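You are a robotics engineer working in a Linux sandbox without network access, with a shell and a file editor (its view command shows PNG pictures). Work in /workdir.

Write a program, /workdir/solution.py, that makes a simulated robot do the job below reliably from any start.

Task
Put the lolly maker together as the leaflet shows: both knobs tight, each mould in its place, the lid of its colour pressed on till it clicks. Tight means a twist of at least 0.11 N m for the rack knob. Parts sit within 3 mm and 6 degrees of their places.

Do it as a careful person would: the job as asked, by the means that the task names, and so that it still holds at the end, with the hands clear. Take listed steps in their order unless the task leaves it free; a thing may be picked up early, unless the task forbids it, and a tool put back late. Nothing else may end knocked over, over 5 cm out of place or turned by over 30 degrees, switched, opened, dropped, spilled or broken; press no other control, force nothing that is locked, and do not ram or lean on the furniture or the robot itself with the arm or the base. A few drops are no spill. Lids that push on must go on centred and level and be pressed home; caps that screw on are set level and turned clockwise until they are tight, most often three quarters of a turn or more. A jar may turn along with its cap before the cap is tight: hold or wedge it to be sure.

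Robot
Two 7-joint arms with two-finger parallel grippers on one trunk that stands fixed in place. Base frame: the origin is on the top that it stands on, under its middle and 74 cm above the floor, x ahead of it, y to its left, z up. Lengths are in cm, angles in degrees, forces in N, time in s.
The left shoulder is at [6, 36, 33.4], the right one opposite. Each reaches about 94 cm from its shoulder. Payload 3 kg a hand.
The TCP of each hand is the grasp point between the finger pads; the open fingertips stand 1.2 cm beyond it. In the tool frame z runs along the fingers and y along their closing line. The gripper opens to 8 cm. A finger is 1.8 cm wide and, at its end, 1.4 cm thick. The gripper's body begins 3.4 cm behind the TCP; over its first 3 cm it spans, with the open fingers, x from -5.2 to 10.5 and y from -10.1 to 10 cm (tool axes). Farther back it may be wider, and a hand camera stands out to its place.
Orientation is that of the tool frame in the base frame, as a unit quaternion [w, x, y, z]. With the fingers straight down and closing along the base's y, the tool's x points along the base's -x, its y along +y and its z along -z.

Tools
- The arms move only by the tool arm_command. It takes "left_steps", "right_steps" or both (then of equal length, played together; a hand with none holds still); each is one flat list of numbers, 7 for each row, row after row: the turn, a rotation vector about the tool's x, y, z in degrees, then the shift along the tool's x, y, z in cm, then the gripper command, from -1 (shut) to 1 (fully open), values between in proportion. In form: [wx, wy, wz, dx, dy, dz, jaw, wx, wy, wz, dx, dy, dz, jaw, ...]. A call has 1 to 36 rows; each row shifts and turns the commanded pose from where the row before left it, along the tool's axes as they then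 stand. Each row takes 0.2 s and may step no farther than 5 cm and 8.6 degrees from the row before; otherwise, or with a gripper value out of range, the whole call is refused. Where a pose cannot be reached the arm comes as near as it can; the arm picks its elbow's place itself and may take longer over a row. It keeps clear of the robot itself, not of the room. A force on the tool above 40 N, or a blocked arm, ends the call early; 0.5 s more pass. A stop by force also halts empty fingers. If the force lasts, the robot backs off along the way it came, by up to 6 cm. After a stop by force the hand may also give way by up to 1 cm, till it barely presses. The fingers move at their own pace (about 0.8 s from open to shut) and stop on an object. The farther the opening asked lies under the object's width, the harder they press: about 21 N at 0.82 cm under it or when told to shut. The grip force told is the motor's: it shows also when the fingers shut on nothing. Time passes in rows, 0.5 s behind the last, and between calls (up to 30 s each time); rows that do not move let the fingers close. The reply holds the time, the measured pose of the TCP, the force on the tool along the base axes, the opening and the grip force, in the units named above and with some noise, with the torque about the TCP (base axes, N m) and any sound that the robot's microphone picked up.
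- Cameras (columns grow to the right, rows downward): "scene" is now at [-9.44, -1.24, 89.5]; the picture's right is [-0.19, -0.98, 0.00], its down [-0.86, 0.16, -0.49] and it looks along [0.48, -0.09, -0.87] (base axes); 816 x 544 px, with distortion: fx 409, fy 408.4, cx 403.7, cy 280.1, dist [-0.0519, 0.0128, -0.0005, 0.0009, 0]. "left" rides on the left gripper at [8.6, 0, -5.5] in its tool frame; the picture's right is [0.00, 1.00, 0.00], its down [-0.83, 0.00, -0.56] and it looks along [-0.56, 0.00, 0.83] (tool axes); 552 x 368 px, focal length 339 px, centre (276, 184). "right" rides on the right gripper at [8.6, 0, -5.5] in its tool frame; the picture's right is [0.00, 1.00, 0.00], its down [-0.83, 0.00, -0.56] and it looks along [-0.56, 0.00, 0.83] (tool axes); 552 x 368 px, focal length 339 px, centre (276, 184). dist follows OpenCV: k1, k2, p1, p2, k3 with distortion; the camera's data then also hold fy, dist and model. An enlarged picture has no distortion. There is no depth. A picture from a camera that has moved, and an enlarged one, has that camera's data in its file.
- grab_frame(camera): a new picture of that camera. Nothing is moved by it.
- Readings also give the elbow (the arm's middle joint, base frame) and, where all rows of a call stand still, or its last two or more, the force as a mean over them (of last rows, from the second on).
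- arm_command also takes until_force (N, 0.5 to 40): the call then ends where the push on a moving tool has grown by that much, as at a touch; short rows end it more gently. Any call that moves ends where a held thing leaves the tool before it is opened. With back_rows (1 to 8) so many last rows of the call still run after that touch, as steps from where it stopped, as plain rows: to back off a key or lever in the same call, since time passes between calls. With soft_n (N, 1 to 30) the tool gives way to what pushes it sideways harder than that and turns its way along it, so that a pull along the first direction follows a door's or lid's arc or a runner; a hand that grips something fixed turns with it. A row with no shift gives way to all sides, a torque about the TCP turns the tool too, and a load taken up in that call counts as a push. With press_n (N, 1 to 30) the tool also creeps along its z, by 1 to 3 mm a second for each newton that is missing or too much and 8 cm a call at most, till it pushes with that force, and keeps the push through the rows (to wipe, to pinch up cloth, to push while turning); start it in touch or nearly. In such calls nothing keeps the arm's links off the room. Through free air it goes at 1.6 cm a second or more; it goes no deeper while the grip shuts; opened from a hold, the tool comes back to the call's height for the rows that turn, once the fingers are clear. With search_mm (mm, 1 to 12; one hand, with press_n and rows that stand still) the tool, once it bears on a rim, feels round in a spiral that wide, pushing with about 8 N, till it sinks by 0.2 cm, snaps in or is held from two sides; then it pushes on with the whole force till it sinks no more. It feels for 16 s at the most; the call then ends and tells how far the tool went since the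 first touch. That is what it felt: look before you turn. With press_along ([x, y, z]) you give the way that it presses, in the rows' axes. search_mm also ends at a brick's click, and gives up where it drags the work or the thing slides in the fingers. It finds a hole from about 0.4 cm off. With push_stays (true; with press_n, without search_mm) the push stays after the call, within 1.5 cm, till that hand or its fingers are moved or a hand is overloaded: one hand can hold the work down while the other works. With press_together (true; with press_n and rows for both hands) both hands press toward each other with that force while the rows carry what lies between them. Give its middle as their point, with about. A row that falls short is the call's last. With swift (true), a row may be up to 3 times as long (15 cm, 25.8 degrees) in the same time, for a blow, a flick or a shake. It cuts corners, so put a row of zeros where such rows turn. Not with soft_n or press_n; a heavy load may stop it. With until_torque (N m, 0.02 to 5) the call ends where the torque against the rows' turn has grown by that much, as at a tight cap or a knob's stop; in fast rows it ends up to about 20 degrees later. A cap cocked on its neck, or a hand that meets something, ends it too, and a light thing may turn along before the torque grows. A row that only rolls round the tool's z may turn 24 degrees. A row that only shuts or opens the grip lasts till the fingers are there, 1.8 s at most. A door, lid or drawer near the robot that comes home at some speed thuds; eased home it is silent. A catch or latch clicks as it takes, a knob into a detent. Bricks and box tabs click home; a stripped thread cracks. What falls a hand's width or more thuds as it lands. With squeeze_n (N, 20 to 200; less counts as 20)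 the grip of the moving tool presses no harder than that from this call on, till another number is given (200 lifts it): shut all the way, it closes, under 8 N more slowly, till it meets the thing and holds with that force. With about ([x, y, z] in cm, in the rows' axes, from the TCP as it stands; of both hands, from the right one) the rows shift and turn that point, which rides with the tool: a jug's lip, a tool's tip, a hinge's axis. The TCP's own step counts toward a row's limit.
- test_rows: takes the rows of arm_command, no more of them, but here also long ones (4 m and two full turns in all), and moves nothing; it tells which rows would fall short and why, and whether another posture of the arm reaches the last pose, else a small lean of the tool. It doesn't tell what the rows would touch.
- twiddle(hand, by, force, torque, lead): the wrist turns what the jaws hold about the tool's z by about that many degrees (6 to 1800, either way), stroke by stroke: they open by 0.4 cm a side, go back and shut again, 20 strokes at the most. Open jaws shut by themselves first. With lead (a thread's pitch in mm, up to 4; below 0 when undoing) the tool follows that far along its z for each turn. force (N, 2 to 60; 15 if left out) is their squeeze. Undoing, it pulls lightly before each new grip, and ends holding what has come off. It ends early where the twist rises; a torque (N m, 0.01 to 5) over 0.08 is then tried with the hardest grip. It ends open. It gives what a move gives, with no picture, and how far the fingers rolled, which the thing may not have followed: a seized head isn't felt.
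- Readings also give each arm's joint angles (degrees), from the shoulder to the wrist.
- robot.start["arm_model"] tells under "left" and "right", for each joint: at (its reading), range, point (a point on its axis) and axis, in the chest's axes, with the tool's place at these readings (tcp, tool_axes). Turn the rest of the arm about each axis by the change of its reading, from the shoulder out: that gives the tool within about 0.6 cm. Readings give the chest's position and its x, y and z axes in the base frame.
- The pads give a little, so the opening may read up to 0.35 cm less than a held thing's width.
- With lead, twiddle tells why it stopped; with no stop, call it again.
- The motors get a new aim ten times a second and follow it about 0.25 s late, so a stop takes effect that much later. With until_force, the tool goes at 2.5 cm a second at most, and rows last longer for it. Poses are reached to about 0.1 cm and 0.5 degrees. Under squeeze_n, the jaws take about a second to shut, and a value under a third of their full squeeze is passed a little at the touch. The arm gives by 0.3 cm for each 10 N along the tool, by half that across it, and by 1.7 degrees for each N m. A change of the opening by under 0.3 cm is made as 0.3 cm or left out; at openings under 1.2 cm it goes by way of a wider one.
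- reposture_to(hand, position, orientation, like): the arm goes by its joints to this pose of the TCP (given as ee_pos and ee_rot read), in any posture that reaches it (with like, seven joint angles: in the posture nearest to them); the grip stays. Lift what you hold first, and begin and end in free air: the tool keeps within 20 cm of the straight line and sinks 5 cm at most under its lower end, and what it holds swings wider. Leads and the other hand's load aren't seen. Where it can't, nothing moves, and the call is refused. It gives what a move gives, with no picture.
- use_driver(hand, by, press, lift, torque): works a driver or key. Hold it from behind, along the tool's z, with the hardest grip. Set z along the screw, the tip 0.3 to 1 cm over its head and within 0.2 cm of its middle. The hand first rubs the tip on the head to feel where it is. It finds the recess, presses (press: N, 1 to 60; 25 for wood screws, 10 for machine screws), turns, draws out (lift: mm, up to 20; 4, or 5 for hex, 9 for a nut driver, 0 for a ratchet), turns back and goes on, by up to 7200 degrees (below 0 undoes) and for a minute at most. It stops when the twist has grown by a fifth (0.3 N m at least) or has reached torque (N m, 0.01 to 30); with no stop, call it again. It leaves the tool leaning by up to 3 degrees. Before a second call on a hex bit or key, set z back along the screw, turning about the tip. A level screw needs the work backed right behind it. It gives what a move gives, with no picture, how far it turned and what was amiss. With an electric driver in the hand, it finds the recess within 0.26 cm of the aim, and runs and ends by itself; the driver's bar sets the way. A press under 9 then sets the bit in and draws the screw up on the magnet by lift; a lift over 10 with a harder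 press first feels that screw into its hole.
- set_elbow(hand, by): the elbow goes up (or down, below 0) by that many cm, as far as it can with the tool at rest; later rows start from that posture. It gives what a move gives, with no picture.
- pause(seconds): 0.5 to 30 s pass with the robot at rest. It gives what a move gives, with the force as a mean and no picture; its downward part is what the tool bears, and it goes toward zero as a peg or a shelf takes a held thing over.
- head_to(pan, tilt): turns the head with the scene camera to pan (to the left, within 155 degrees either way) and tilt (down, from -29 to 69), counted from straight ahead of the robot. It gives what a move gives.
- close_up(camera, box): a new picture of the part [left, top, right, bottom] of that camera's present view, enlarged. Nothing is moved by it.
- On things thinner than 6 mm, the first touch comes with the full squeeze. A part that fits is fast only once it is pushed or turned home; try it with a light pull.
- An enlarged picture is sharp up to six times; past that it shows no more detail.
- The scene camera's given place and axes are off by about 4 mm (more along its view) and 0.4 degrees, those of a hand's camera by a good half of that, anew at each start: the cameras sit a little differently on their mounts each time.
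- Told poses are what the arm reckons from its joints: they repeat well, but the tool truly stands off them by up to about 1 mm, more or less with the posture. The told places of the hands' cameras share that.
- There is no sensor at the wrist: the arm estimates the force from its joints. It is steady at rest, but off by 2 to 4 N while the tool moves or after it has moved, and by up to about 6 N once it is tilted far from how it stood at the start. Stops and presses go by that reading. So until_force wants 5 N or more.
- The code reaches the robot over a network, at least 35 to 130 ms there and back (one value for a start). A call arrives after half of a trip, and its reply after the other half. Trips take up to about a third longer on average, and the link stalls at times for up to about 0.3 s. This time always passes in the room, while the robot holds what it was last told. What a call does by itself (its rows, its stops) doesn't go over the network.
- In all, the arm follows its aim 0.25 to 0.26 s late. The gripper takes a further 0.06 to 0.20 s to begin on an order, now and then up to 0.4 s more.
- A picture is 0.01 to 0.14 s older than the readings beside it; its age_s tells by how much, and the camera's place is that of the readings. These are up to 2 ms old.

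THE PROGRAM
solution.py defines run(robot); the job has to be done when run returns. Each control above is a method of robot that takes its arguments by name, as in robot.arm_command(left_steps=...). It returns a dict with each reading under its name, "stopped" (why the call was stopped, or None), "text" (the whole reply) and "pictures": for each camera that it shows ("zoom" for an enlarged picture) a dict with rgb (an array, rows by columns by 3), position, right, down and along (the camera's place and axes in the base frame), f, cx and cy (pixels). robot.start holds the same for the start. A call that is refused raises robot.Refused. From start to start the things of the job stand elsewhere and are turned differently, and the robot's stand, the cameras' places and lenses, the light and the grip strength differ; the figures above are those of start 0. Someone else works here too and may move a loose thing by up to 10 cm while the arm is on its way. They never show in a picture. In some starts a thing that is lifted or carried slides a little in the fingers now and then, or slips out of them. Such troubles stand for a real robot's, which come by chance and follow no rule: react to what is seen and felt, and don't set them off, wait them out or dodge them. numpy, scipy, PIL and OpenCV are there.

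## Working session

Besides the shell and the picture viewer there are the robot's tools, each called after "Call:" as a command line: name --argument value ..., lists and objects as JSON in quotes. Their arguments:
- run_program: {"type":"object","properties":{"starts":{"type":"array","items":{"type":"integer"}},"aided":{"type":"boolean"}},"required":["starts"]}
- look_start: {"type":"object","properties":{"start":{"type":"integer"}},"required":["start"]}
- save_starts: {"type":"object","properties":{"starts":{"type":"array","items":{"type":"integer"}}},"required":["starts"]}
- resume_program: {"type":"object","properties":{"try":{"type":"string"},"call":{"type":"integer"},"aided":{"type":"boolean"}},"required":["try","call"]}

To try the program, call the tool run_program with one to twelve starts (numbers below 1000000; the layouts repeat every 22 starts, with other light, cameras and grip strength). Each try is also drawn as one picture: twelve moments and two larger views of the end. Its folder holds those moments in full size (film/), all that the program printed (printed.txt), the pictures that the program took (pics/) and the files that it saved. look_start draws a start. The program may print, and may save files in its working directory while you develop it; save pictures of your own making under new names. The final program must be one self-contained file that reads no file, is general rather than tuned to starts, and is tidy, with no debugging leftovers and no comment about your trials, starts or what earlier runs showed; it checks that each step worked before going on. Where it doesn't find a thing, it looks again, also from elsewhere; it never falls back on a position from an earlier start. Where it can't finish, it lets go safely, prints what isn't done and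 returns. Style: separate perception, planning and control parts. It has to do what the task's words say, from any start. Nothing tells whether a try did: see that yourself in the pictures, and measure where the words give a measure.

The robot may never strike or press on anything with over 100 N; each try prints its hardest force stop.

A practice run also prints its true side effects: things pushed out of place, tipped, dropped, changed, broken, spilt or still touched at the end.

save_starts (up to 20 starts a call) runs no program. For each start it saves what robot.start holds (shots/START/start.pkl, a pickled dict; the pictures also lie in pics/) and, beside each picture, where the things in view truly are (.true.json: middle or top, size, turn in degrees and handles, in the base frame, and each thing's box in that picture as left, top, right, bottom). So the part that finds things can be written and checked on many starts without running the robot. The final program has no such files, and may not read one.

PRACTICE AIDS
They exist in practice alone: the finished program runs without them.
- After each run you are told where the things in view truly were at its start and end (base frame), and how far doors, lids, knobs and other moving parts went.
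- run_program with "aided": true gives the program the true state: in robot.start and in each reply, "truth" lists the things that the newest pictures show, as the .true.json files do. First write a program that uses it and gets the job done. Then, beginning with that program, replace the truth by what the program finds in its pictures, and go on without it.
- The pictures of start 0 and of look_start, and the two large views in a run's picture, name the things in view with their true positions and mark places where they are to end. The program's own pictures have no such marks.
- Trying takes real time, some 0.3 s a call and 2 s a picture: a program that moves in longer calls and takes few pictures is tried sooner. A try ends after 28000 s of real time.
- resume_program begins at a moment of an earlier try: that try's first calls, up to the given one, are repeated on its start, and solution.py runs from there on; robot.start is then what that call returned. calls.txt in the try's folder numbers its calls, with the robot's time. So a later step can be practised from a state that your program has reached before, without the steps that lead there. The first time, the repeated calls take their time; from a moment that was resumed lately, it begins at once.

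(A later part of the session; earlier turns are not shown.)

```bash
cd /workdir && cat src/10_views.py
```

```text
# ======================================================================
# Perception: pictures and outlines
# ======================================================================

CAMERA_IN_TOOL = Pose(CAMERA_AT, turn(Y, -CAMERA_PITCH) @ turn(Z, 90))
TABLE_TINT = vec(0.885, 1.0, 0.865)


def ramp(value, start, end):
    return np.clip((value - start) / (end - start), 0, 1)


def to_hsv(rgb):
    hue, sat, val = cv2.split(cv2.cvtColor(rgb, cv2.COLOR_RGB2HSV))
    return np.where(hue > 300, hue - 360, hue), sat, val


def table_tint(rgb, tint):
    """The commonest colour near the given tint of the table's green, or None if little of it shows."""
    pixels = cv2.resize(rgb, None, fx=0.25, fy=0.25, interpolation=cv2.INTER_AREA).reshape(-1, 3) + 1.0
    tints = (pixels / pixels[:, 1:2])[(pixels[:, 1] > 45) & (pixels[:, 0] + pixels[:, 2] < 1.89 * pixels[:, 1])
                                      & (pixels[:, 0] < 1.04 * pixels[:, 1])]
    for radius in (0.25, 0.16, 0.12, 0.12):
        near = norm(tints - tint) < radius
        if near.sum() < 0.08 * len(pixels):
            return None
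        tint = np.median(tints[near], 0)
    return tint


def colour_maps(rgb):
    """How surely each pixel of a white-balanced picture belongs to each material."""
    smooth = cv2.GaussianBlur(rgb, (0, 0), 0.8)
    hue, sat, val = to_hsv(smooth)
    lit = ramp(val, 0.025, 0.06)

    def band(low, high, soft):
        return ramp(hue, low - soft, low + soft) * ramp(hue, high + soft, high - soft) * lit

    yellow = band(30, 62, 2) * ramp(hue + 14 * sat, 42.5, 46.5) * ramp(sat, 0.3, 0.45)
    table = band(62, 185, 12) * ramp(sat, 0.04, 0.08) * ramp(sat, 0.34, 0.24)
    level = np.median(val[table > 0.7]) if (table > 0.7).mean() > 0.03 else np.median(val)
    maps = {"red": band(-25, 14, 3) * ramp(sat, 0.3, 0.5),
            "yellow": yellow,
            "green": band(105, 175, 8) * ramp(sat, 0.24, 0.4),
            "blue": band(195, 245, 6) * ramp(sat, 0.24, 0.4),
            "wood": band(17, 42, 3) * ramp(sat, 0.2, 0.34) * (1 - yellow),
            "table": table,
            "bright": np.log(val + 0.03) / 0.45}
    grey = ramp(sat, 0.26, 0.18) * (1 - table)
    maps.update(grey=grey, white=grey * ramp(val / level, 1.0, 1.2), slate=grey * ramp(val / level, 1.3, 1.1),
                paper=1 - table)
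    return {name: value.astype(np.float32) for name, value in maps.items()}


def sample(image, uv):
    uv = uv.astype(np.float32)
    return cv2.remap(image, uv[..., 0], uv[..., 1], cv2.INTER_LINEAR, borderMode=cv2.BORDER_REPLICATE)


def told_pose(picture):
    axes = np.transpose([picture["right"], picture["down"], picture["along"]])
    return Pose(picture["position"], Rotation.from_matrix(axes).as_matrix())


@dataclass
class Camera:
    """What has been learnt about one camera in this run."""
    name: str
    slack: float
    mount: Pose = field(default_factory=Pose)
    tint: np.ndarray = field(default_factory=TABLE_TINT.copy)


class View:
    """One picture, with its camera's place and its colour maps."""

    def __init__(self, picture, camera):
        self.camera, self.told = camera, told_pose(picture)
        self.f, self.middle = picture["f"], vec(picture["cx"], picture["cy"])
        rgb = picture["rgb"]
        if picture.get("dist") is not None:
            lens = np.array([[self.f, 0, picture["cx"]], [0, picture["fy"], picture["cy"]], [0, 0, 1]])
            plain = np.array([[self.f, 0, picture["cx"]], [0, self.f, picture["cy"]], [0, 0, 1]])
            rgb = cv2.undistort(rgb, lens, np.array(picture["dist"]), None, plain)
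        tint = table_tint(rgb, camera.tint) if self.f < 700 else None
        if tint is not None:
            camera.tint = tint
        self.rgb = (rgb * (TABLE_TINT / camera.tint / 255)).astype(np.float32)
        self.maps = colour_maps(self.rgb)
        self.open = np.ones(rgb.shape[:2], np.uint8)

    @property
    def pose(self):
        return self.told @ self.camera.mount

    def project(self, points):
        q = self.pose.local(points)
        return self.middle + self.f * q[..., :2] / np.maximum(q[..., 2:], 0.5) - 0.5

    def scale(self, point):
        """Roughly, pixels to the centimetre at a point."""
        sight = self.pose.local(point)
        return self.f / max(sight[2], 0.7 * norm(sight))

    def shows(self, uv):
        height, width = self.open.shape
        u, v = np.rint(uv[..., 0]).astype(int), np.rint(uv[..., 1]).astype(int)
        inside = (u > 1) & (u < width - 2) & (v > 1) & (v < height - 2)
        return inside & (self.open[v.clip(0, height - 1), u.clip(0, width - 1)] > 0)

    def paint(self, image, corners, value):
        hull = cv2.convexHull(np.rint(self.project(corners).clip(-4000, 4000) * 8).astype(np.int32))
        cv2.fillConvexPoly(image, hull, value, shift=3)

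    def mask_robot(self, boxes, centres, radii):
        """Leaves out the boxes that cover the grippers and the balls that cover the arms."""
        for box in boxes:
            corners = Box(box.pose, box.half + max(0.18, 4 / self.scale(box.pose.p))).corners()
            if self.pose.local(corners)[:, 2].min() > 1:
                self.paint(self.open, corners, 0)
        for centre, radius in zip(centres, radii):
            sight = centre - self.pose.p
            if sight @ self.pose.axis > 1.5 * radius:
                self.paint(self.open, axis_pose(centre, sight)(circle(radius, 0, 12)), 0)

    def on_level(self, uv, z):
        """Where the rays through these pixels reach the height z."""
        rays = np.column_stack([(uv + 0.5 - self.middle) / self.f, np.ones(len(uv))]) @ self.pose.R.T
        return self.pose.p + rays * (z - self.pose.p[2]) / np.minimum(rays[:, 2:], -0.05)

    def silhouette(self, solids):
        image = np.zeros(self.open.shape, np.uint8)
        for solid in solids:
            self.paint(image, solid.corners(), 1)
        return image


def hidden_by(solids, points, eye, ahead=0.25):
    """For which points the line to the eye, from that far ahead of them on, meets the boxes round the solids."""
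    hidden = np.zeros(len(points), bool)
    middle = points.mean(0)
    spread, sight = norm(points - middle).max(), unit(eye - middle)
    for solid in solids:
        if norm(np.cross(solid.pose.p - middle, sight)) > solid.reach + spread:
            continue
        if isinstance(solid, Cone):
            z0, r0, z1, r1 = solid.ends
            radius = 0.93 * max(r0, r1)
            solid = Box(solid.pose @ Pose((0, 0, (z0 + z1) / 2)), (radius, radius, (z1 - z0) / 2))
        start = solid.pose.local(points)
        way = unit(solid.pose.local(eye) - start) + 1e-9
        a, b = (-solid.half - start) / way, (solid.half - start) / way
        hidden |= np.maximum(np.minimum(a, b).max(1), ahead) < np.maximum(a, b).min(1)
    return hidden


class Hull:
    """The convex outline of some corners as an eye sees it."""

    def __init__(self, eye, corners):
        rays = unit(corners - eye)
        flat = rays @ axis_pose(eye, rays.mean(0)).R
        order = cv2.convexHull((flat[:, :2] / np.maximum(flat[:, 2:], 0.02)).astype(np.float32), returnPoints=False)[:, 0]
        ring = np.append(order, order[0])
        self.eye, self.corners = eye, corners[ring]
        self.normals = unit(np.cross(rays[ring[1:]], rays[ring[:-1]]))
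        self.along = np.append(0, np.cumsum(norm(np.diff(self.corners, axis=0))))

    def points(self, spacing):
        at = np.arange(spacing / 2, max(self.along[-1], spacing), spacing)
        edge = (np.searchsorted(self.along, at) - 1).clip(0, len(self.normals) - 1)
        return np.stack([np.interp(at, self.along, c) for c in self.corners.T], 1), self.normals[edge]

    def holds(self, points):
        return ((points - self.eye) @ self.normals.T < 0).all(1)


def plate_corners():
    radius = 1.8
    return np.vstack([circle(radius, PLATE_TOP, 32, (x * (12.5 - radius), y * (5.8 - radius)))
                      for x in (-1, 1) for y in (-1, 1)])


FIGURES = {kind: [solid.corners() for solid in solids] for kind, solids in SOLIDS.items()}
FIGURES.update(stand=[plate_corners()], leaflet=FIGURES["leaflet"][:2], knob=[np.vstack(FIGURES["knob"])],
               tray=[Box(Pose((0, 0, TRAY_TOP)), (*(TRAY_HALF - TRAY_RIM), 0)).corners()])
OPENINGS = {"rack": [(circle(BORE, 0.12, 32, at), circle(BORE, RACK_THICK - 0.12, 32, at)) for at in SEATS]}


def outline(thing, view):
    """Points on the thing's silhouette, and the outward directions there in the picture."""
    eye, pixel = view.pose, 1 / view.scale(thing.centre)
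    hulls = [Hull(eye.p, thing.pose(corners)) for corners in FIGURES[thing.kind]]
    spacing = max(2.5 * pixel, 0.12, hulls[0].along[-1] / 200)
    found = []
    for hull in hulls:
        points, normals = hull.points(spacing)
        keep = ~np.any([other.holds(points + 1.5 * pixel * normals) for other in hulls], 0)
        found.append((points[keep], normals[keep]))
    for rims in OPENINGS.get(thing.kind, ()):
        for rim, facing in itertools.permutations([Hull(eye.p, thing.pose(corners)) for corners in rims]):
            points, normals = rim.points(spacing)
            keep = facing.holds(points)
            found.append((points[keep], -normals[keep]))
    points, normals = map(np.vstack, zip(*found))
    return points, unit(normals @ eye.R[:, :2])


def find_edges(view, material, uv, normals, reach):
    """How far along each normal the material really ends (pixels), and whether it does."""
    step = max(0.75, reach / 12)
    count = int(reach / step) + 4
    offsets = (np.arange(-count, count) + 0.5) * step
    profile = sample(view.maps[material], uv[:, None] + offsets[:, None] * normals[:, None])
    total = np.pad(np.cumsum(profile, 1), ((0, 0), (1, 0)))
    fall = np.minimum((2 * total[:, 3:-3] - total[:, :-6] - total[:, 6:]) / 3, 1.5)
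    places = np.arange(3 - count, count - 2) * step
    best = (fall * (1 - 0.45 * np.abs(places) / reach)).argmax(1)
    near = places[best][:, None] + np.arange(-3, 4) * 0.7
    change = norm(np.diff(sample(view.rgb, uv[:, None] + near[..., None] * normals[:, None]), axis=1)) ** 3 + 1e-12
    return (change * (near[:, 1:] - 0.35)).sum(1) / change.sum(1), fall[np.arange(len(uv)), best] > 0.35


@dataclass
class Fit:
    thing: Thing
    support: float
    seen: float

    @property
    def good(self):
        return self.support > 0.6 and self.seen > 0.2


FREE, LEVEL, RESTING = (3, 3, 3, 40, 40, 40), (3, 3, 1, 0.01, 0.01, 40), (3, 3, 0.02, 0.01, 0.01, 40)
MATERIAL = {"stand": "bright", "tray": "grey", "leaflet": "paper", "holders": "wood"}


def fit(thing, views, freedom=FREE, reaches=(0.8, 0.5, 0.3, 0.2, 0.12), around=(), attached=(), learn=None,
        axes=np.eye(3)):
    """Moves a model until its outline lies on the edges in the views.

    freedom is the doubt about its start (cm along, degrees about the axes). The things around
    may hide it; attached things, given in its frame, move with it. Each view may be off by its
    camera's slack; with learn, that camera's place on its mount is solved for as well.
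    """
    first = thing
    doubt = np.concatenate([freedom[:3], np.radians(freedom[3:]), [0.25] * 3, [np.radians(0.25)] * 3,
                            np.repeat([0.03 if learn else view.camera.slack for view in views], 2)])
    frame = block_diag(axes, axes, np.eye(len(doubt) - 6))
    prior, state, support, seen = frame @ np.diag(doubt ** -2.0) @ frame.T, np.zeros(len(doubt)), 0.0, 0.0
    around = [(other.colour, other.solids) for other in around]
    for reach in reaches:
        rows, misses, scales, counts = [], [], [], np.zeros(2)
        pieces = [thing, *(other.at(thing.pose @ other.pose) for other in attached)]
        for (k, view), piece in itertools.product(enumerate(views), pieces):
            points, normals = outline(piece, view)
            material = MATERIAL.get(piece.kind, piece.colour)
            scale, eye = view.scale(thing.centre), view.pose
            uv = view.project(points) + state[12 + 2 * k:14 + 2 * k] * scale
            visible = view.shows(uv)
            for colour, solids in around + [(other.colour, other.solids) for other in pieces if other is not piece]:
                visible &= ~hidden_by(solids, points, eye.p, -15 if colour == material else 0.25)
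            counts += visible.sum(), len(points)
            if not visible.any():
                continue
            offset, found = find_edges(view, material, uv[visible], normals[visible], max(2.5, reach * scale))
            points, normals = points[visible][found], normals[visible][found]
            q = eye.local(points)
            slope = view.f / q[:, 2:] * np.column_stack([normals, -(normals * q[:, :2]).sum(1) / q[:, 2]])
            row = np.zeros((len(q), len(state)))
            row[:, :3] = slope @ eye.R.T
            row[:, 3:6] = np.cross(points - thing.centre, row[:, :3])
            if view.camera is learn:
                row[:, 6:12] = -np.hstack([slope, np.cross(q, slope)])
            row[:, 12 + 2 * k:14 + 2 * k] = normals * scale
            rows.append(row)
            misses.append(offset[found])
            scales.append(np.full(len(q), scale))
        if sum(map(len, rows)) < 8:
            return Fit(first, 0.0, counts[0] / max(counts[1], 1))
        rows, misses, scales = np.vstack(rows), np.concatenate(misses), np.concatenate(scales)
        step = np.zeros(len(state))
        for width in (0.6, 0.3, 0.2):
            tolerance = np.maximum(0.8, width * reach * scales)
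            weight = 1 / (1 + ((misses - rows @ step) / tolerance) ** 2) ** 2 / (2 * tolerance) ** 2
            step = np.linalg.solve(rows.T @ (weight[:, None] * rows) + prior, rows.T @ (weight * misses) - prior @ state)
        state += step
        spin = turn(step[3:6], np.degrees(1))
        thing = thing.at(Pose(thing.centre + step[:3] + spin @ (thing.pose.p - thing.centre), spin @ thing.pose.R))
        if learn:
            learn.mount = learn.mount @ Pose(step[6:9], turn(step[9:12], np.degrees(1)))
        support = (np.abs(misses - rows @ step) < np.maximum(1.3, 0.085 * scales)).sum() / counts[0]
        seen = counts[0] / counts[1]
    return Fit(thing, support, seen)
```

```bash
cd /workdir && cat src/12_search.py src/15_world.py
```

```text
# ======================================================================
# Perception: finding the things
# ======================================================================

PART_COLOURS = (*COLOURS, "blue")


class Table:
    """The table's outline: the rectangle round the green that the scene camera sees."""

    def __init__(self, view):
        green = cv2.morphologyEx((view.maps["table"] > 0.6) * view.open, cv2.MORPH_OPEN, np.ones((5, 5), np.uint8))
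        _, labels, stats, _ = cv2.connectedComponentsWithStats(green)
        areas = stats[:, cv2.CC_STAT_AREA] * (np.arange(len(stats)) > 0)
        rows, columns = np.nonzero(areas[labels] > 0.1 * areas.max())
        if not len(rows):
            raise Trouble("the table does not show")
        points = view.on_level(np.column_stack([columns, rows]), 0)[:, :2]
        self.corners = cv2.convexHull(cv2.boxPoints(cv2.minAreaRect(points.astype(np.float32))))[:, 0].astype(float)
        edges = np.roll(self.corners, -1, 0) - self.corners
        self.normals = unit(np.stack([edges[:, 1], -edges[:, 0]], 1))

    def room(self, points):
        """How far inside the outline each point lies."""
        return ((self.corners * self.normals).sum(1) - np.asarray(points)[..., :2] @ self.normals.T).min(-1)

    def grid(self, spacing, margin):
        ticks = [np.arange(low, high, spacing) for low, high in zip(self.corners.min(0), self.corners.max(0))]
        points = np.stack(np.meshgrid(*ticks, [0.0]), -1).reshape(-1, 3)
        return points[self.room(points) > margin]


def coloured_places(view, table, known):
    """The places on the table where the view shows a part's colour that no known thing accounts for."""
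    coloured = (sum(view.maps[colour] for colour in PART_COLOURS) > 0.6) * unaccounted(view, known)
    rows, columns = np.nonzero(cv2.erode(coloured, np.ones((3, 3), np.uint8)))
    points = view.on_level(np.column_stack([columns, rows]), 3.0)
    points = np.unique(np.rint(points[table.room(points) > -1] / 3), axis=0) * 3
    return points * (1, 1, 0)


def unseen_places(views, table, standing):
    """The free places on the table of which none of the views gives a near look."""
    places = table.grid(5, 1) + Z
    places = places[(distance_to(solids_of(standing), places + Z) > 0.5) & (places[:, 0] > 0)]
    for view in views:
        if len(places):
            near = np.array([view.scale(place) > 7 for place in places]) & view.shows(view.project(places))
            places = places[~near | hidden_by(solids_of(standing), places, view.pose.p)]
    return places * (1, 1, 0)


def spots_covering(points, radius):
    """A few spots such that every point is within the radius of one."""
    spots = []
    while len(points):
        near = norm(points[:, None] - points) < radius
        best = near[near.sum(1).argmax()]
        spots.append(points[best].mean(0))
        points = points[~best]
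    return spots


def unaccounted(view, known):
    return view.open * (1 - cv2.dilate(view.silhouette(solids_of(known)), np.ones((5, 5), np.uint8)))


def evidence(view, material, known=()):
    """Per pixel, the evidence for and against a material; what may merely hide it counts as neither."""
    covers = {*PART_COLOURS, "wood" if material in PART_COLOURS else material} - {material}
    found = view.maps[material]
    against = np.clip(1 - found - 0.85 * sum(view.maps[name] for name in covers), 0, 1)
    return np.dstack([found, against]) * unaccounted(view, known)[..., None]


class Area:
    """A grid of cells over part of the table, on which the views' evidence is added up."""

    def __init__(self, corners, cell):
        self.low, self.cell = np.min(corners, 0)[:2], cell
        self.size = tuple(int(n) + 1 for n in np.ptp(corners, axis=0)[:2] / cell)

    def votes(self, views, images, z):
        total = 0
        for view, image in zip(views, images):
            lens = np.array([[view.f, 0, view.middle[0] - 0.5], [0, view.f, view.middle[1] - 0.5], [0, 0, 1]])
            plane = np.transpose([self.cell * X, self.cell * Y, vec(*self.low, z) - view.pose.p])
            total = total + cv2.warpPerspective(image, lens @ view.pose.R.T @ plane, self.size,
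                                                flags=cv2.INTER_LINEAR | cv2.WARP_INVERSE_MAP)
        return total[..., 0], total[..., 1]

    def place(self, row, column):
        return self.low + self.cell * np.stack([column, row], -1)


def level_template(boxes, z, holes=(), band=99.0):
    """Points at one height inside the boxes (no deeper than band), and points just outside them."""
    points = np.stack(np.meshgrid(*[np.arange(-16.1, 16.1, 0.5)] * 2, [z]), -1).reshape(-1, 3)
    gap = distance_to([Box(Pose(box.pose.p * (1, 1, 0)), (*box.half[:2], 99)) for box in boxes], points)
    gap = np.max([gap, -band - gap, *(BORE - norm(points[:, :2] - hole) for hole in holes)], 0)
    return points[gap < -0.1], points[(gap > 0.3) & (gap < 1.3)]


def leaflet_template():
    def grid(xs, ys):
        return np.array([(x, y, 0.0) for x in xs for y in ys])
    across, beside, heights = range(-20, 21, 2), (-23.5, -22.5, 22.5, 23.5), (3, 12, 21, 28.5)
    return (np.vstack([LEAFLET_FACE(grid(across, heights)), grid(across, (1, 9, 17.5))]),
            np.vstack([LEAFLET_FACE(grid(across, [31.5])), LEAFLET_FACE(grid(beside, heights)),
                       grid(across, (-1.5, 20.5)), grid(beside, (1, 9, 17.5))]))


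# For each large thing: its material, its template, and the angle after which it looks the same.
RIM = level_template(SOLIDS["tray"], TRAY_TOP, band=TRAY_RIM)
TEMPLATES = {"stand": ("white", level_template(SOLIDS["stand"][:1], PLATE_TOP), 180),
             "rack": ("blue", level_template(SOLIDS["rack"][:2], RACK_THICK, SEATS), 180),
             "tray": ("wood", RIM, 180),
             "holders": ("wood", [np.vstack(p) for p in zip(RIM, level_template(SOLIDS["holders"], HOLDER_TOP))], 360),
             "leaflet": ("grey", leaflet_template(), 360)}
ATTACHED = {"holders": [Thing("tray", "wood", HOME)]}


def views_of(point, views, most=6):
    """The views that show a point best."""
    showing = [view for view in views if view.shows(view.project(point[None]))[0]]
    return sorted(showing, key=lambda view: -view.scale(point))[:most]


def find_large(kind, views, table, known=(), heights=(0.0,)):
    """The best fit of a large thing, from the places where its template matches best; or None."""
    material, (inside, outside), period = TEMPLATES[kind]
    area = Area(table.corners, 1.0 if kind == "leaflet" else 0.5)
    images = [evidence(view, material, known) for view in views]
    points = np.vstack([inside, outside])
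    weights = np.repeat([0.5 / len(inside), -0.5 / len(outside)], [len(inside), len(outside)])
    half = int(norm(points[:, :2]).max() / area.cell) + 1
    places = area.place(*np.indices(area.size[::-1]))
    on_table, peaks = table.room(places) > 0, []
    for height in heights:
        levels = {z: area.votes(views, images, z + height) for z in np.unique(points[:, 2])}
        for yaw in np.arange(0, period, 3):
            cells = np.rint(points @ turn(Z, yaw).T / area.cell).astype(int) + half
            score = 0
            for z, (yes, no) in levels.items():
                kernel, here = np.zeros((2 * half + 1,) * 2, np.float32), points[:, 2] == z
                np.add.at(kernel, (cells[here, 1], cells[here, 0]), weights[here])
                score = score + cv2.filter2D((yes - no) / (yes + no + 0.5), -1, kernel, borderType=cv2.BORDER_CONSTANT)
            peak = np.unravel_index((score * on_table).argmax(), score.shape)
            peaks.append((score[peak], flat_pose(*places[peak], height, yaw)))
    fits, least = [], max(0.2, 0.7 * max(score for score, _ in peaks))
    while peaks and len(fits) < 4:
        score, pose = max(peaks, key=lambda peak: peak[0])
        if score < least:
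            break
        peaks = [(s, p) for s, p in peaks if norm(p.p - pose.p) > 5 or abs((p.yaw - pose.yaw + 45) % period - 45) > 15]
        found = fit(Thing(kind, material, pose), views_of(pose.p, views), LEVEL if kind == "rack" else RESTING,
                    (1.2, 0.8, 0.5, 0.3, 0.2), known, ATTACHED.get(kind, ()))
        fits.append((score + found.support, found))
        log("  large", kind, pose.p, pose.yaw, score, "->", found.thing.pose.p, found.thing.pose.yaw, found.support, found.seen)  #DEV
    return max(fits, key=lambda entry: entry[0])[1] if fits else None


def rings(*radii_and_heights):
    return np.vstack([circle(radius, z, 6 if radius else 1) for radius, z in radii_and_heights])


# For each small part: points inside it, points just outside it, and the tilts at which to look for it.
PROBES = {"mould": (rings((0.9, 0.5), (1.1, 3.3), (1.3, 6.1)),
                    rings((2.3, 1.0), (2.6, 5.6), (0, -1.0), (0, 7.6)), (0, 25, 55, 78, 90, 180)),
          "lid": (rings((1.6, 0.2), *((0, z) for z in (3, 2.2, 1.4, 0.2, -1, -1.8, -2.6, -3.4, -4.2))),
                  rings((2.0, 2.6), (1.8, -3.0), (3.0, 0.2), (0, 4.6), (0, -6.0)), (0, 15, 45, 70, 85, 100, 115, 130, 155)),
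          "knob": (rings((0.9, 0.45), (0.9, 1.15)), rings((2.1, 0.75), (0, -0.9), (0, 2.4)), (0, 30, 60, 90))}


def guesses(kind, volume, area, anchors, count):
    """The poses of a part that agree best with the voted volume, all different."""
    inside, outside, tilts = PROBES[kind]
    points = np.vstack([inside, outside]) - (0, 0, MIDDLE[kind] * (kind != "lid"))
    weights = np.repeat([1 / len(inside), -0.35 / len(outside)], [len(inside), len(outside)])
    axes = np.array([direction(heading, tilt) for tilt in tilts for heading in range(0, 360, 20 if tilt % 180 else 360)])
    offsets = np.rint([points @ swing(Z, axis).T / area.cell for axis in axes]).astype(int)[..., ::-1]
    pad = np.abs(offsets).max()
    padded = np.pad(volume, pad, constant_values=-1)
    strides = np.array(padded.strides) // padded.itemsize
    starts = (anchors + pad) @ strides
    scores = np.array([padded.ravel()[starts[:, None] + offset @ strides] @ weights for offset in offsets])
    places = np.column_stack([area.place(anchors[:, 1], anchors[:, 2]), (anchors[:, 0] + 0.5) * area.cell])
    found = []
    for _ in range(count):
        a, k = np.unravel_index(scores.argmax(), scores.shape)
        if scores[a, k] < 0.2:
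            break
        found.append(axis_pose(places[k] - axes[a] * MIDDLE[kind] * (kind != "lid"), axes[a]))
        scores[np.ix_(angle_between(axes, axes[a]) < 40, norm(places - places[k]) < 2.2)] = -9
    return found


def is_possible(part, others):
    """Whether a part could be there: above the table, and inside nothing but a hole made for it."""
    inside = PROBES[part.kind][0]
    lowest = {"lid": 0.0, "mould": 5.0}.get(part.kind, -9) if part.pose.tilt < 25 else -9
    return (part.pose(inside)[:, 2].min() > -0.2
            and distance_to(solids_of(others), part.pose(inside[inside[:, 2] > lowest])).min() > -0.3)


def refine(part, views, around, freedom=FREE):
    """Fits a part; it is taken to stand on end, on the table or a tray, if that fits about as well."""
    found = fit(part, views, freedom, around=around)
    part, is_knob = found.thing, part.kind == "knob"
    lean = min(part.pose.tilt, 180 - part.pose.tilt) if is_knob else part.pose.tilt
    if lean < (25 if is_knob else 10):
        middle = MIDDLE.get(part.kind, 0)
        band = part.pose((0, 0, middle + KNOB_CHAMFER / 2 * is_knob))
        stances = [(floor + middle + up * KNOB_CHAMFER / 2 * is_knob - band[2], floor + middle, up)
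                   for floor in (0.0, TRAY_TOP) for up in (1, -1)[:1 + is_knob]]
        miss, height, up = min(stances, key=lambda stance: abs(stance[0]) - 0.06 * stance[2])
        rests = abs(miss) < 0.5
        height, up = (height, up) if rests else (part.centre[2], 1)
        rot = turn(Z, part.pose.yaw) @ turn(X, 90 - 90 * up)
        standing = part.at(Pose((*part.centre[:2], height - up * middle), rot))
        standing = fit(standing, views, RESTING if rests else LEVEL, (0.5, 0.3, 0.2, 0.12), around)
        if standing.support > found.support - 0.06:
            found = standing
    return Fit(replace(found.thing, views=tuple(views)), found.support, found.seen)


def explained(part, views, images):
    """How much fresh colour (square cm, summed over the views) the part accounts for, and what share of it that is."""
    gain = size = 0.0
    for view, image in zip(views, images):
        if view.shows(view.project(part.centre[None]))[0]:
            yes, no = image[view.silhouette(part.solids) > 0].sum(0) / max(view.scale(part.centre), 9) ** 2
            gain, size = gain + yes - 1.5 * no, size + yes + no + min(view.scale(part.centre) / 9, 1) ** 2
    return gain, gain / max(size, 1e-6)


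def is_gone(thing, views):
    """Whether the views show clearly that a thing is not where it was."""
    images = []
    for view in views:
        image, doubt = evidence(view, thing.colour), 2 * int(view.camera.slack * view.scale(thing.centre)) + 3
        kernel = np.ones((doubt, doubt), np.uint8)
        images.append(np.dstack([cv2.dilate(image[..., 0], kernel), cv2.erode(image[..., 1], kernel)]))
    return explained(thing, views, images)[1] < -0.25


def propose(colour, views, images, area, table):
    """Guesses at the parts of one colour, a few for each lump in the voted volume."""
    yes, no = np.swapaxes([area.votes(views, images, z) for z in np.arange(0.25, 11, 0.5)], 0, 1)
    volume = np.maximum((yes - 2.5 * no) / (yes + no + 0.7), -1)
    solid = (volume > 0.2) & (yes > 1.2) & (table.room(area.place(*np.indices(yes.shape[1:]))) > -3)
    labels, count = ndimage.label(solid, np.ones((3, 3, 3)))
    weights = ndimage.sum(yes, labels, range(1, count + 1))
    lumps = [np.argwhere(labels == k + 1) for k in np.argsort(-weights)[:8] if weights[k] > 15]
    return [Thing(kind, colour, pose) for lump in lumps for kind in (("knob",) if colour == "blue" else ("mould", "lid"))
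            for pose in guesses(kind, volume, area, lump[::len(lump) // 1500 + 1], 4)]


def find_parts(views, table, known, remembered=()):
    """The moulds, lids and knobs on the table, apart from the known things.

    Remembered parts that the views show well compete with fresh guesses; the others stay unless they are gone.
    """
    area = Area(table.corners, 0.5)
    remembered = [part for part in remembered if not is_gone(part, views)]
    found = [part for part in remembered if sum(view.scale(part.centre) > 9 for view in views_of(part.centre, views)) < 2]
    for colour in PART_COLOURS:
        own = [part for part in remembered if part.colour == colour and part not in found]
        tried, fits = [], []

        def fresh_evidence():
            same = [thing for thing in (*known, *found) if thing.colour == colour or thing.kind == "leaflet"]
            return [evidence(view, colour, same) for view in views]

        images = fresh_evidence()
        for _ in range(3):
            before = len(found)
            for guess in own + propose(colour, views, images, area, table):
                if not any(guess.kind == old.kind and norm(guess.centre - old.centre) < 0.6
                           and angle_between(guess.pose.axis, old.pose.axis) < 10 for old in tried):
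                    tried.append(guess)
                    fits.append(refine(guess, views_of(guess.centre, views, 5), [*known, *found]))
            while True:
                rated = [(*explained(f.thing, views, images), f) for f in fits
                         if f.support > 0.3 and is_possible(f.thing, [*known, *found])]
                rated = [(gain * (0.5 + f.support), f) for gain, share, f in rated if gain > 5 and share > 0.35]
                fits = [f for _, f in rated]
                if not rated:
                    break
                found.append(max(rated, key=lambda entry: entry[0])[1].thing)
                if _VERB[0]: _g, _f = max(rated, key=lambda entry: entry[0]); log("  part", _f.thing, _f.thing.centre, "tilt", _f.thing.pose.tilt, "gain", _g, "share", explained(_f.thing, views, images)[1], "sup", _f.support, len(tried))  #DEV
                images = fresh_evidence()
            if len(found) == before:
                break
        for part in own:
            if is_possible(part, found):
                found.append(part)
    return found


PLAN_PANEL = (5.5, 21.0, 0.0, 9.0)


def read_plan(view, leaflet):
    """The colour for each seat, from the leaflet's drawing of the finished maker from above; or None."""
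    left, right, bottom, top = PLAN_PANEL
    step = 0.05
    panel = np.stack(np.meshgrid(np.arange(left, right, step), np.arange(bottom, top, step), [0.0]), -1)[:, :, 0]
    uv = view.project((leaflet.pose @ LEAFLET_FACE)(panel))
    discs = []
    for colour in COLOURS:
        patch = ndimage.binary_fill_holes((sample(view.maps[colour], uv) > 0.5) & view.shows(uv))
        patch = cv2.morphologyEx(patch.astype(np.uint8), cv2.MORPH_OPEN, np.ones((9, 9), np.uint8))
        _, _, stats, middles = cv2.connectedComponentsWithStats(patch)
        discs += [(*(middle * step), colour) for stat, middle in zip(stats[1:], middles[1:])
                  if 1.4 < stat[cv2.CC_STAT_AREA] * step ** 2 < 5.0 and stat[2:4].max() * step < 2.7]
    discs.sort(key=lambda disc: -disc[1])
    rows = [sorted(discs[:3]), sorted(discs[3:])]
    if len(discs) != len(SEATS) or any(np.ptp([disc[1] for disc in row]) > 1.0 for row in rows):
        return None
    return [disc[2] for row in rows for disc in row]


def stripe_side(stand, views):
    """+1 or -1 for the side of the stand, along its y, that bears the blue stripe; 0 if neither shows it."""
    blue = {}
    for side in (-1, 1):
        band = stand.pose(np.array([(x, 5.85 * side, z) for x in np.arange(-4, 4.1, 0.5) for z in (0.3, 0.4, 0.5)]))
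        facing = [view for view in views if unit(stand.pose.local(view.pose.p) - (0, 5.8 * side, 0))[1] * side > 0.2]
        blue[side] = max([(sample(view.maps["blue"], view.project(band)[None]) * view.shows(view.project(band))).mean()
                          for view in facing], default=0.0)
    side = max(blue, key=blue.get)
    log("  stripe", blue)  #DEV
    return side if blue[side] > 0.15 + 2 * blue[-side] else 0


class World:
    """What is known, at present, about the things on the table."""

    def __init__(self):
        self.table = self.stand = self.leaflet = None
        self.fixtures = []    # the trays and the holders
        self.loose = []       # the rack and the parts that wait their turn
        self.mounted = []     # what has been put on the stand, in the stand's frame
        self.held = {}        # what each hand holds, in its tool frame
        self.ceiling = LEAFLET_FACE((0, LEAFLET_SIZE[1], 0))[2] + 0.8    # the arms travel above this height

    def on_stand(self, thing):
        return thing.at(self.stand.pose @ thing.pose)

    @property
    def standing(self):
        """Everything but the loose and the held things."""
        return [thing for thing in (self.leaflet, self.stand) if thing] + self.fixtures + [*map(self.on_stand, self.mounted)]

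    def others(self, thing=None):
        return [other for other in self.standing + self.loose if other is not thing]

    def in_hand(self, hand, tool):
        return self.held[hand].at(tool @ self.held[hand].pose)

    def is_on_stand(self, thing):
        return bool((np.abs(self.stand.pose.local(thing.centre))[:2] < SOLIDS["stand"][0].half[:2] + 1).all())

    def seated(self, kind, seat):
        return next((thing for thing in self.mounted if thing.kind == kind and norm(thing.pose.p - seat.p) < 2), None)

    def count(self, kind, colour=None):
        return sum(thing.kind == kind and colour in (None, thing.colour)
                   for thing in (*self.loose, *self.mounted, *self.held.values()))
```

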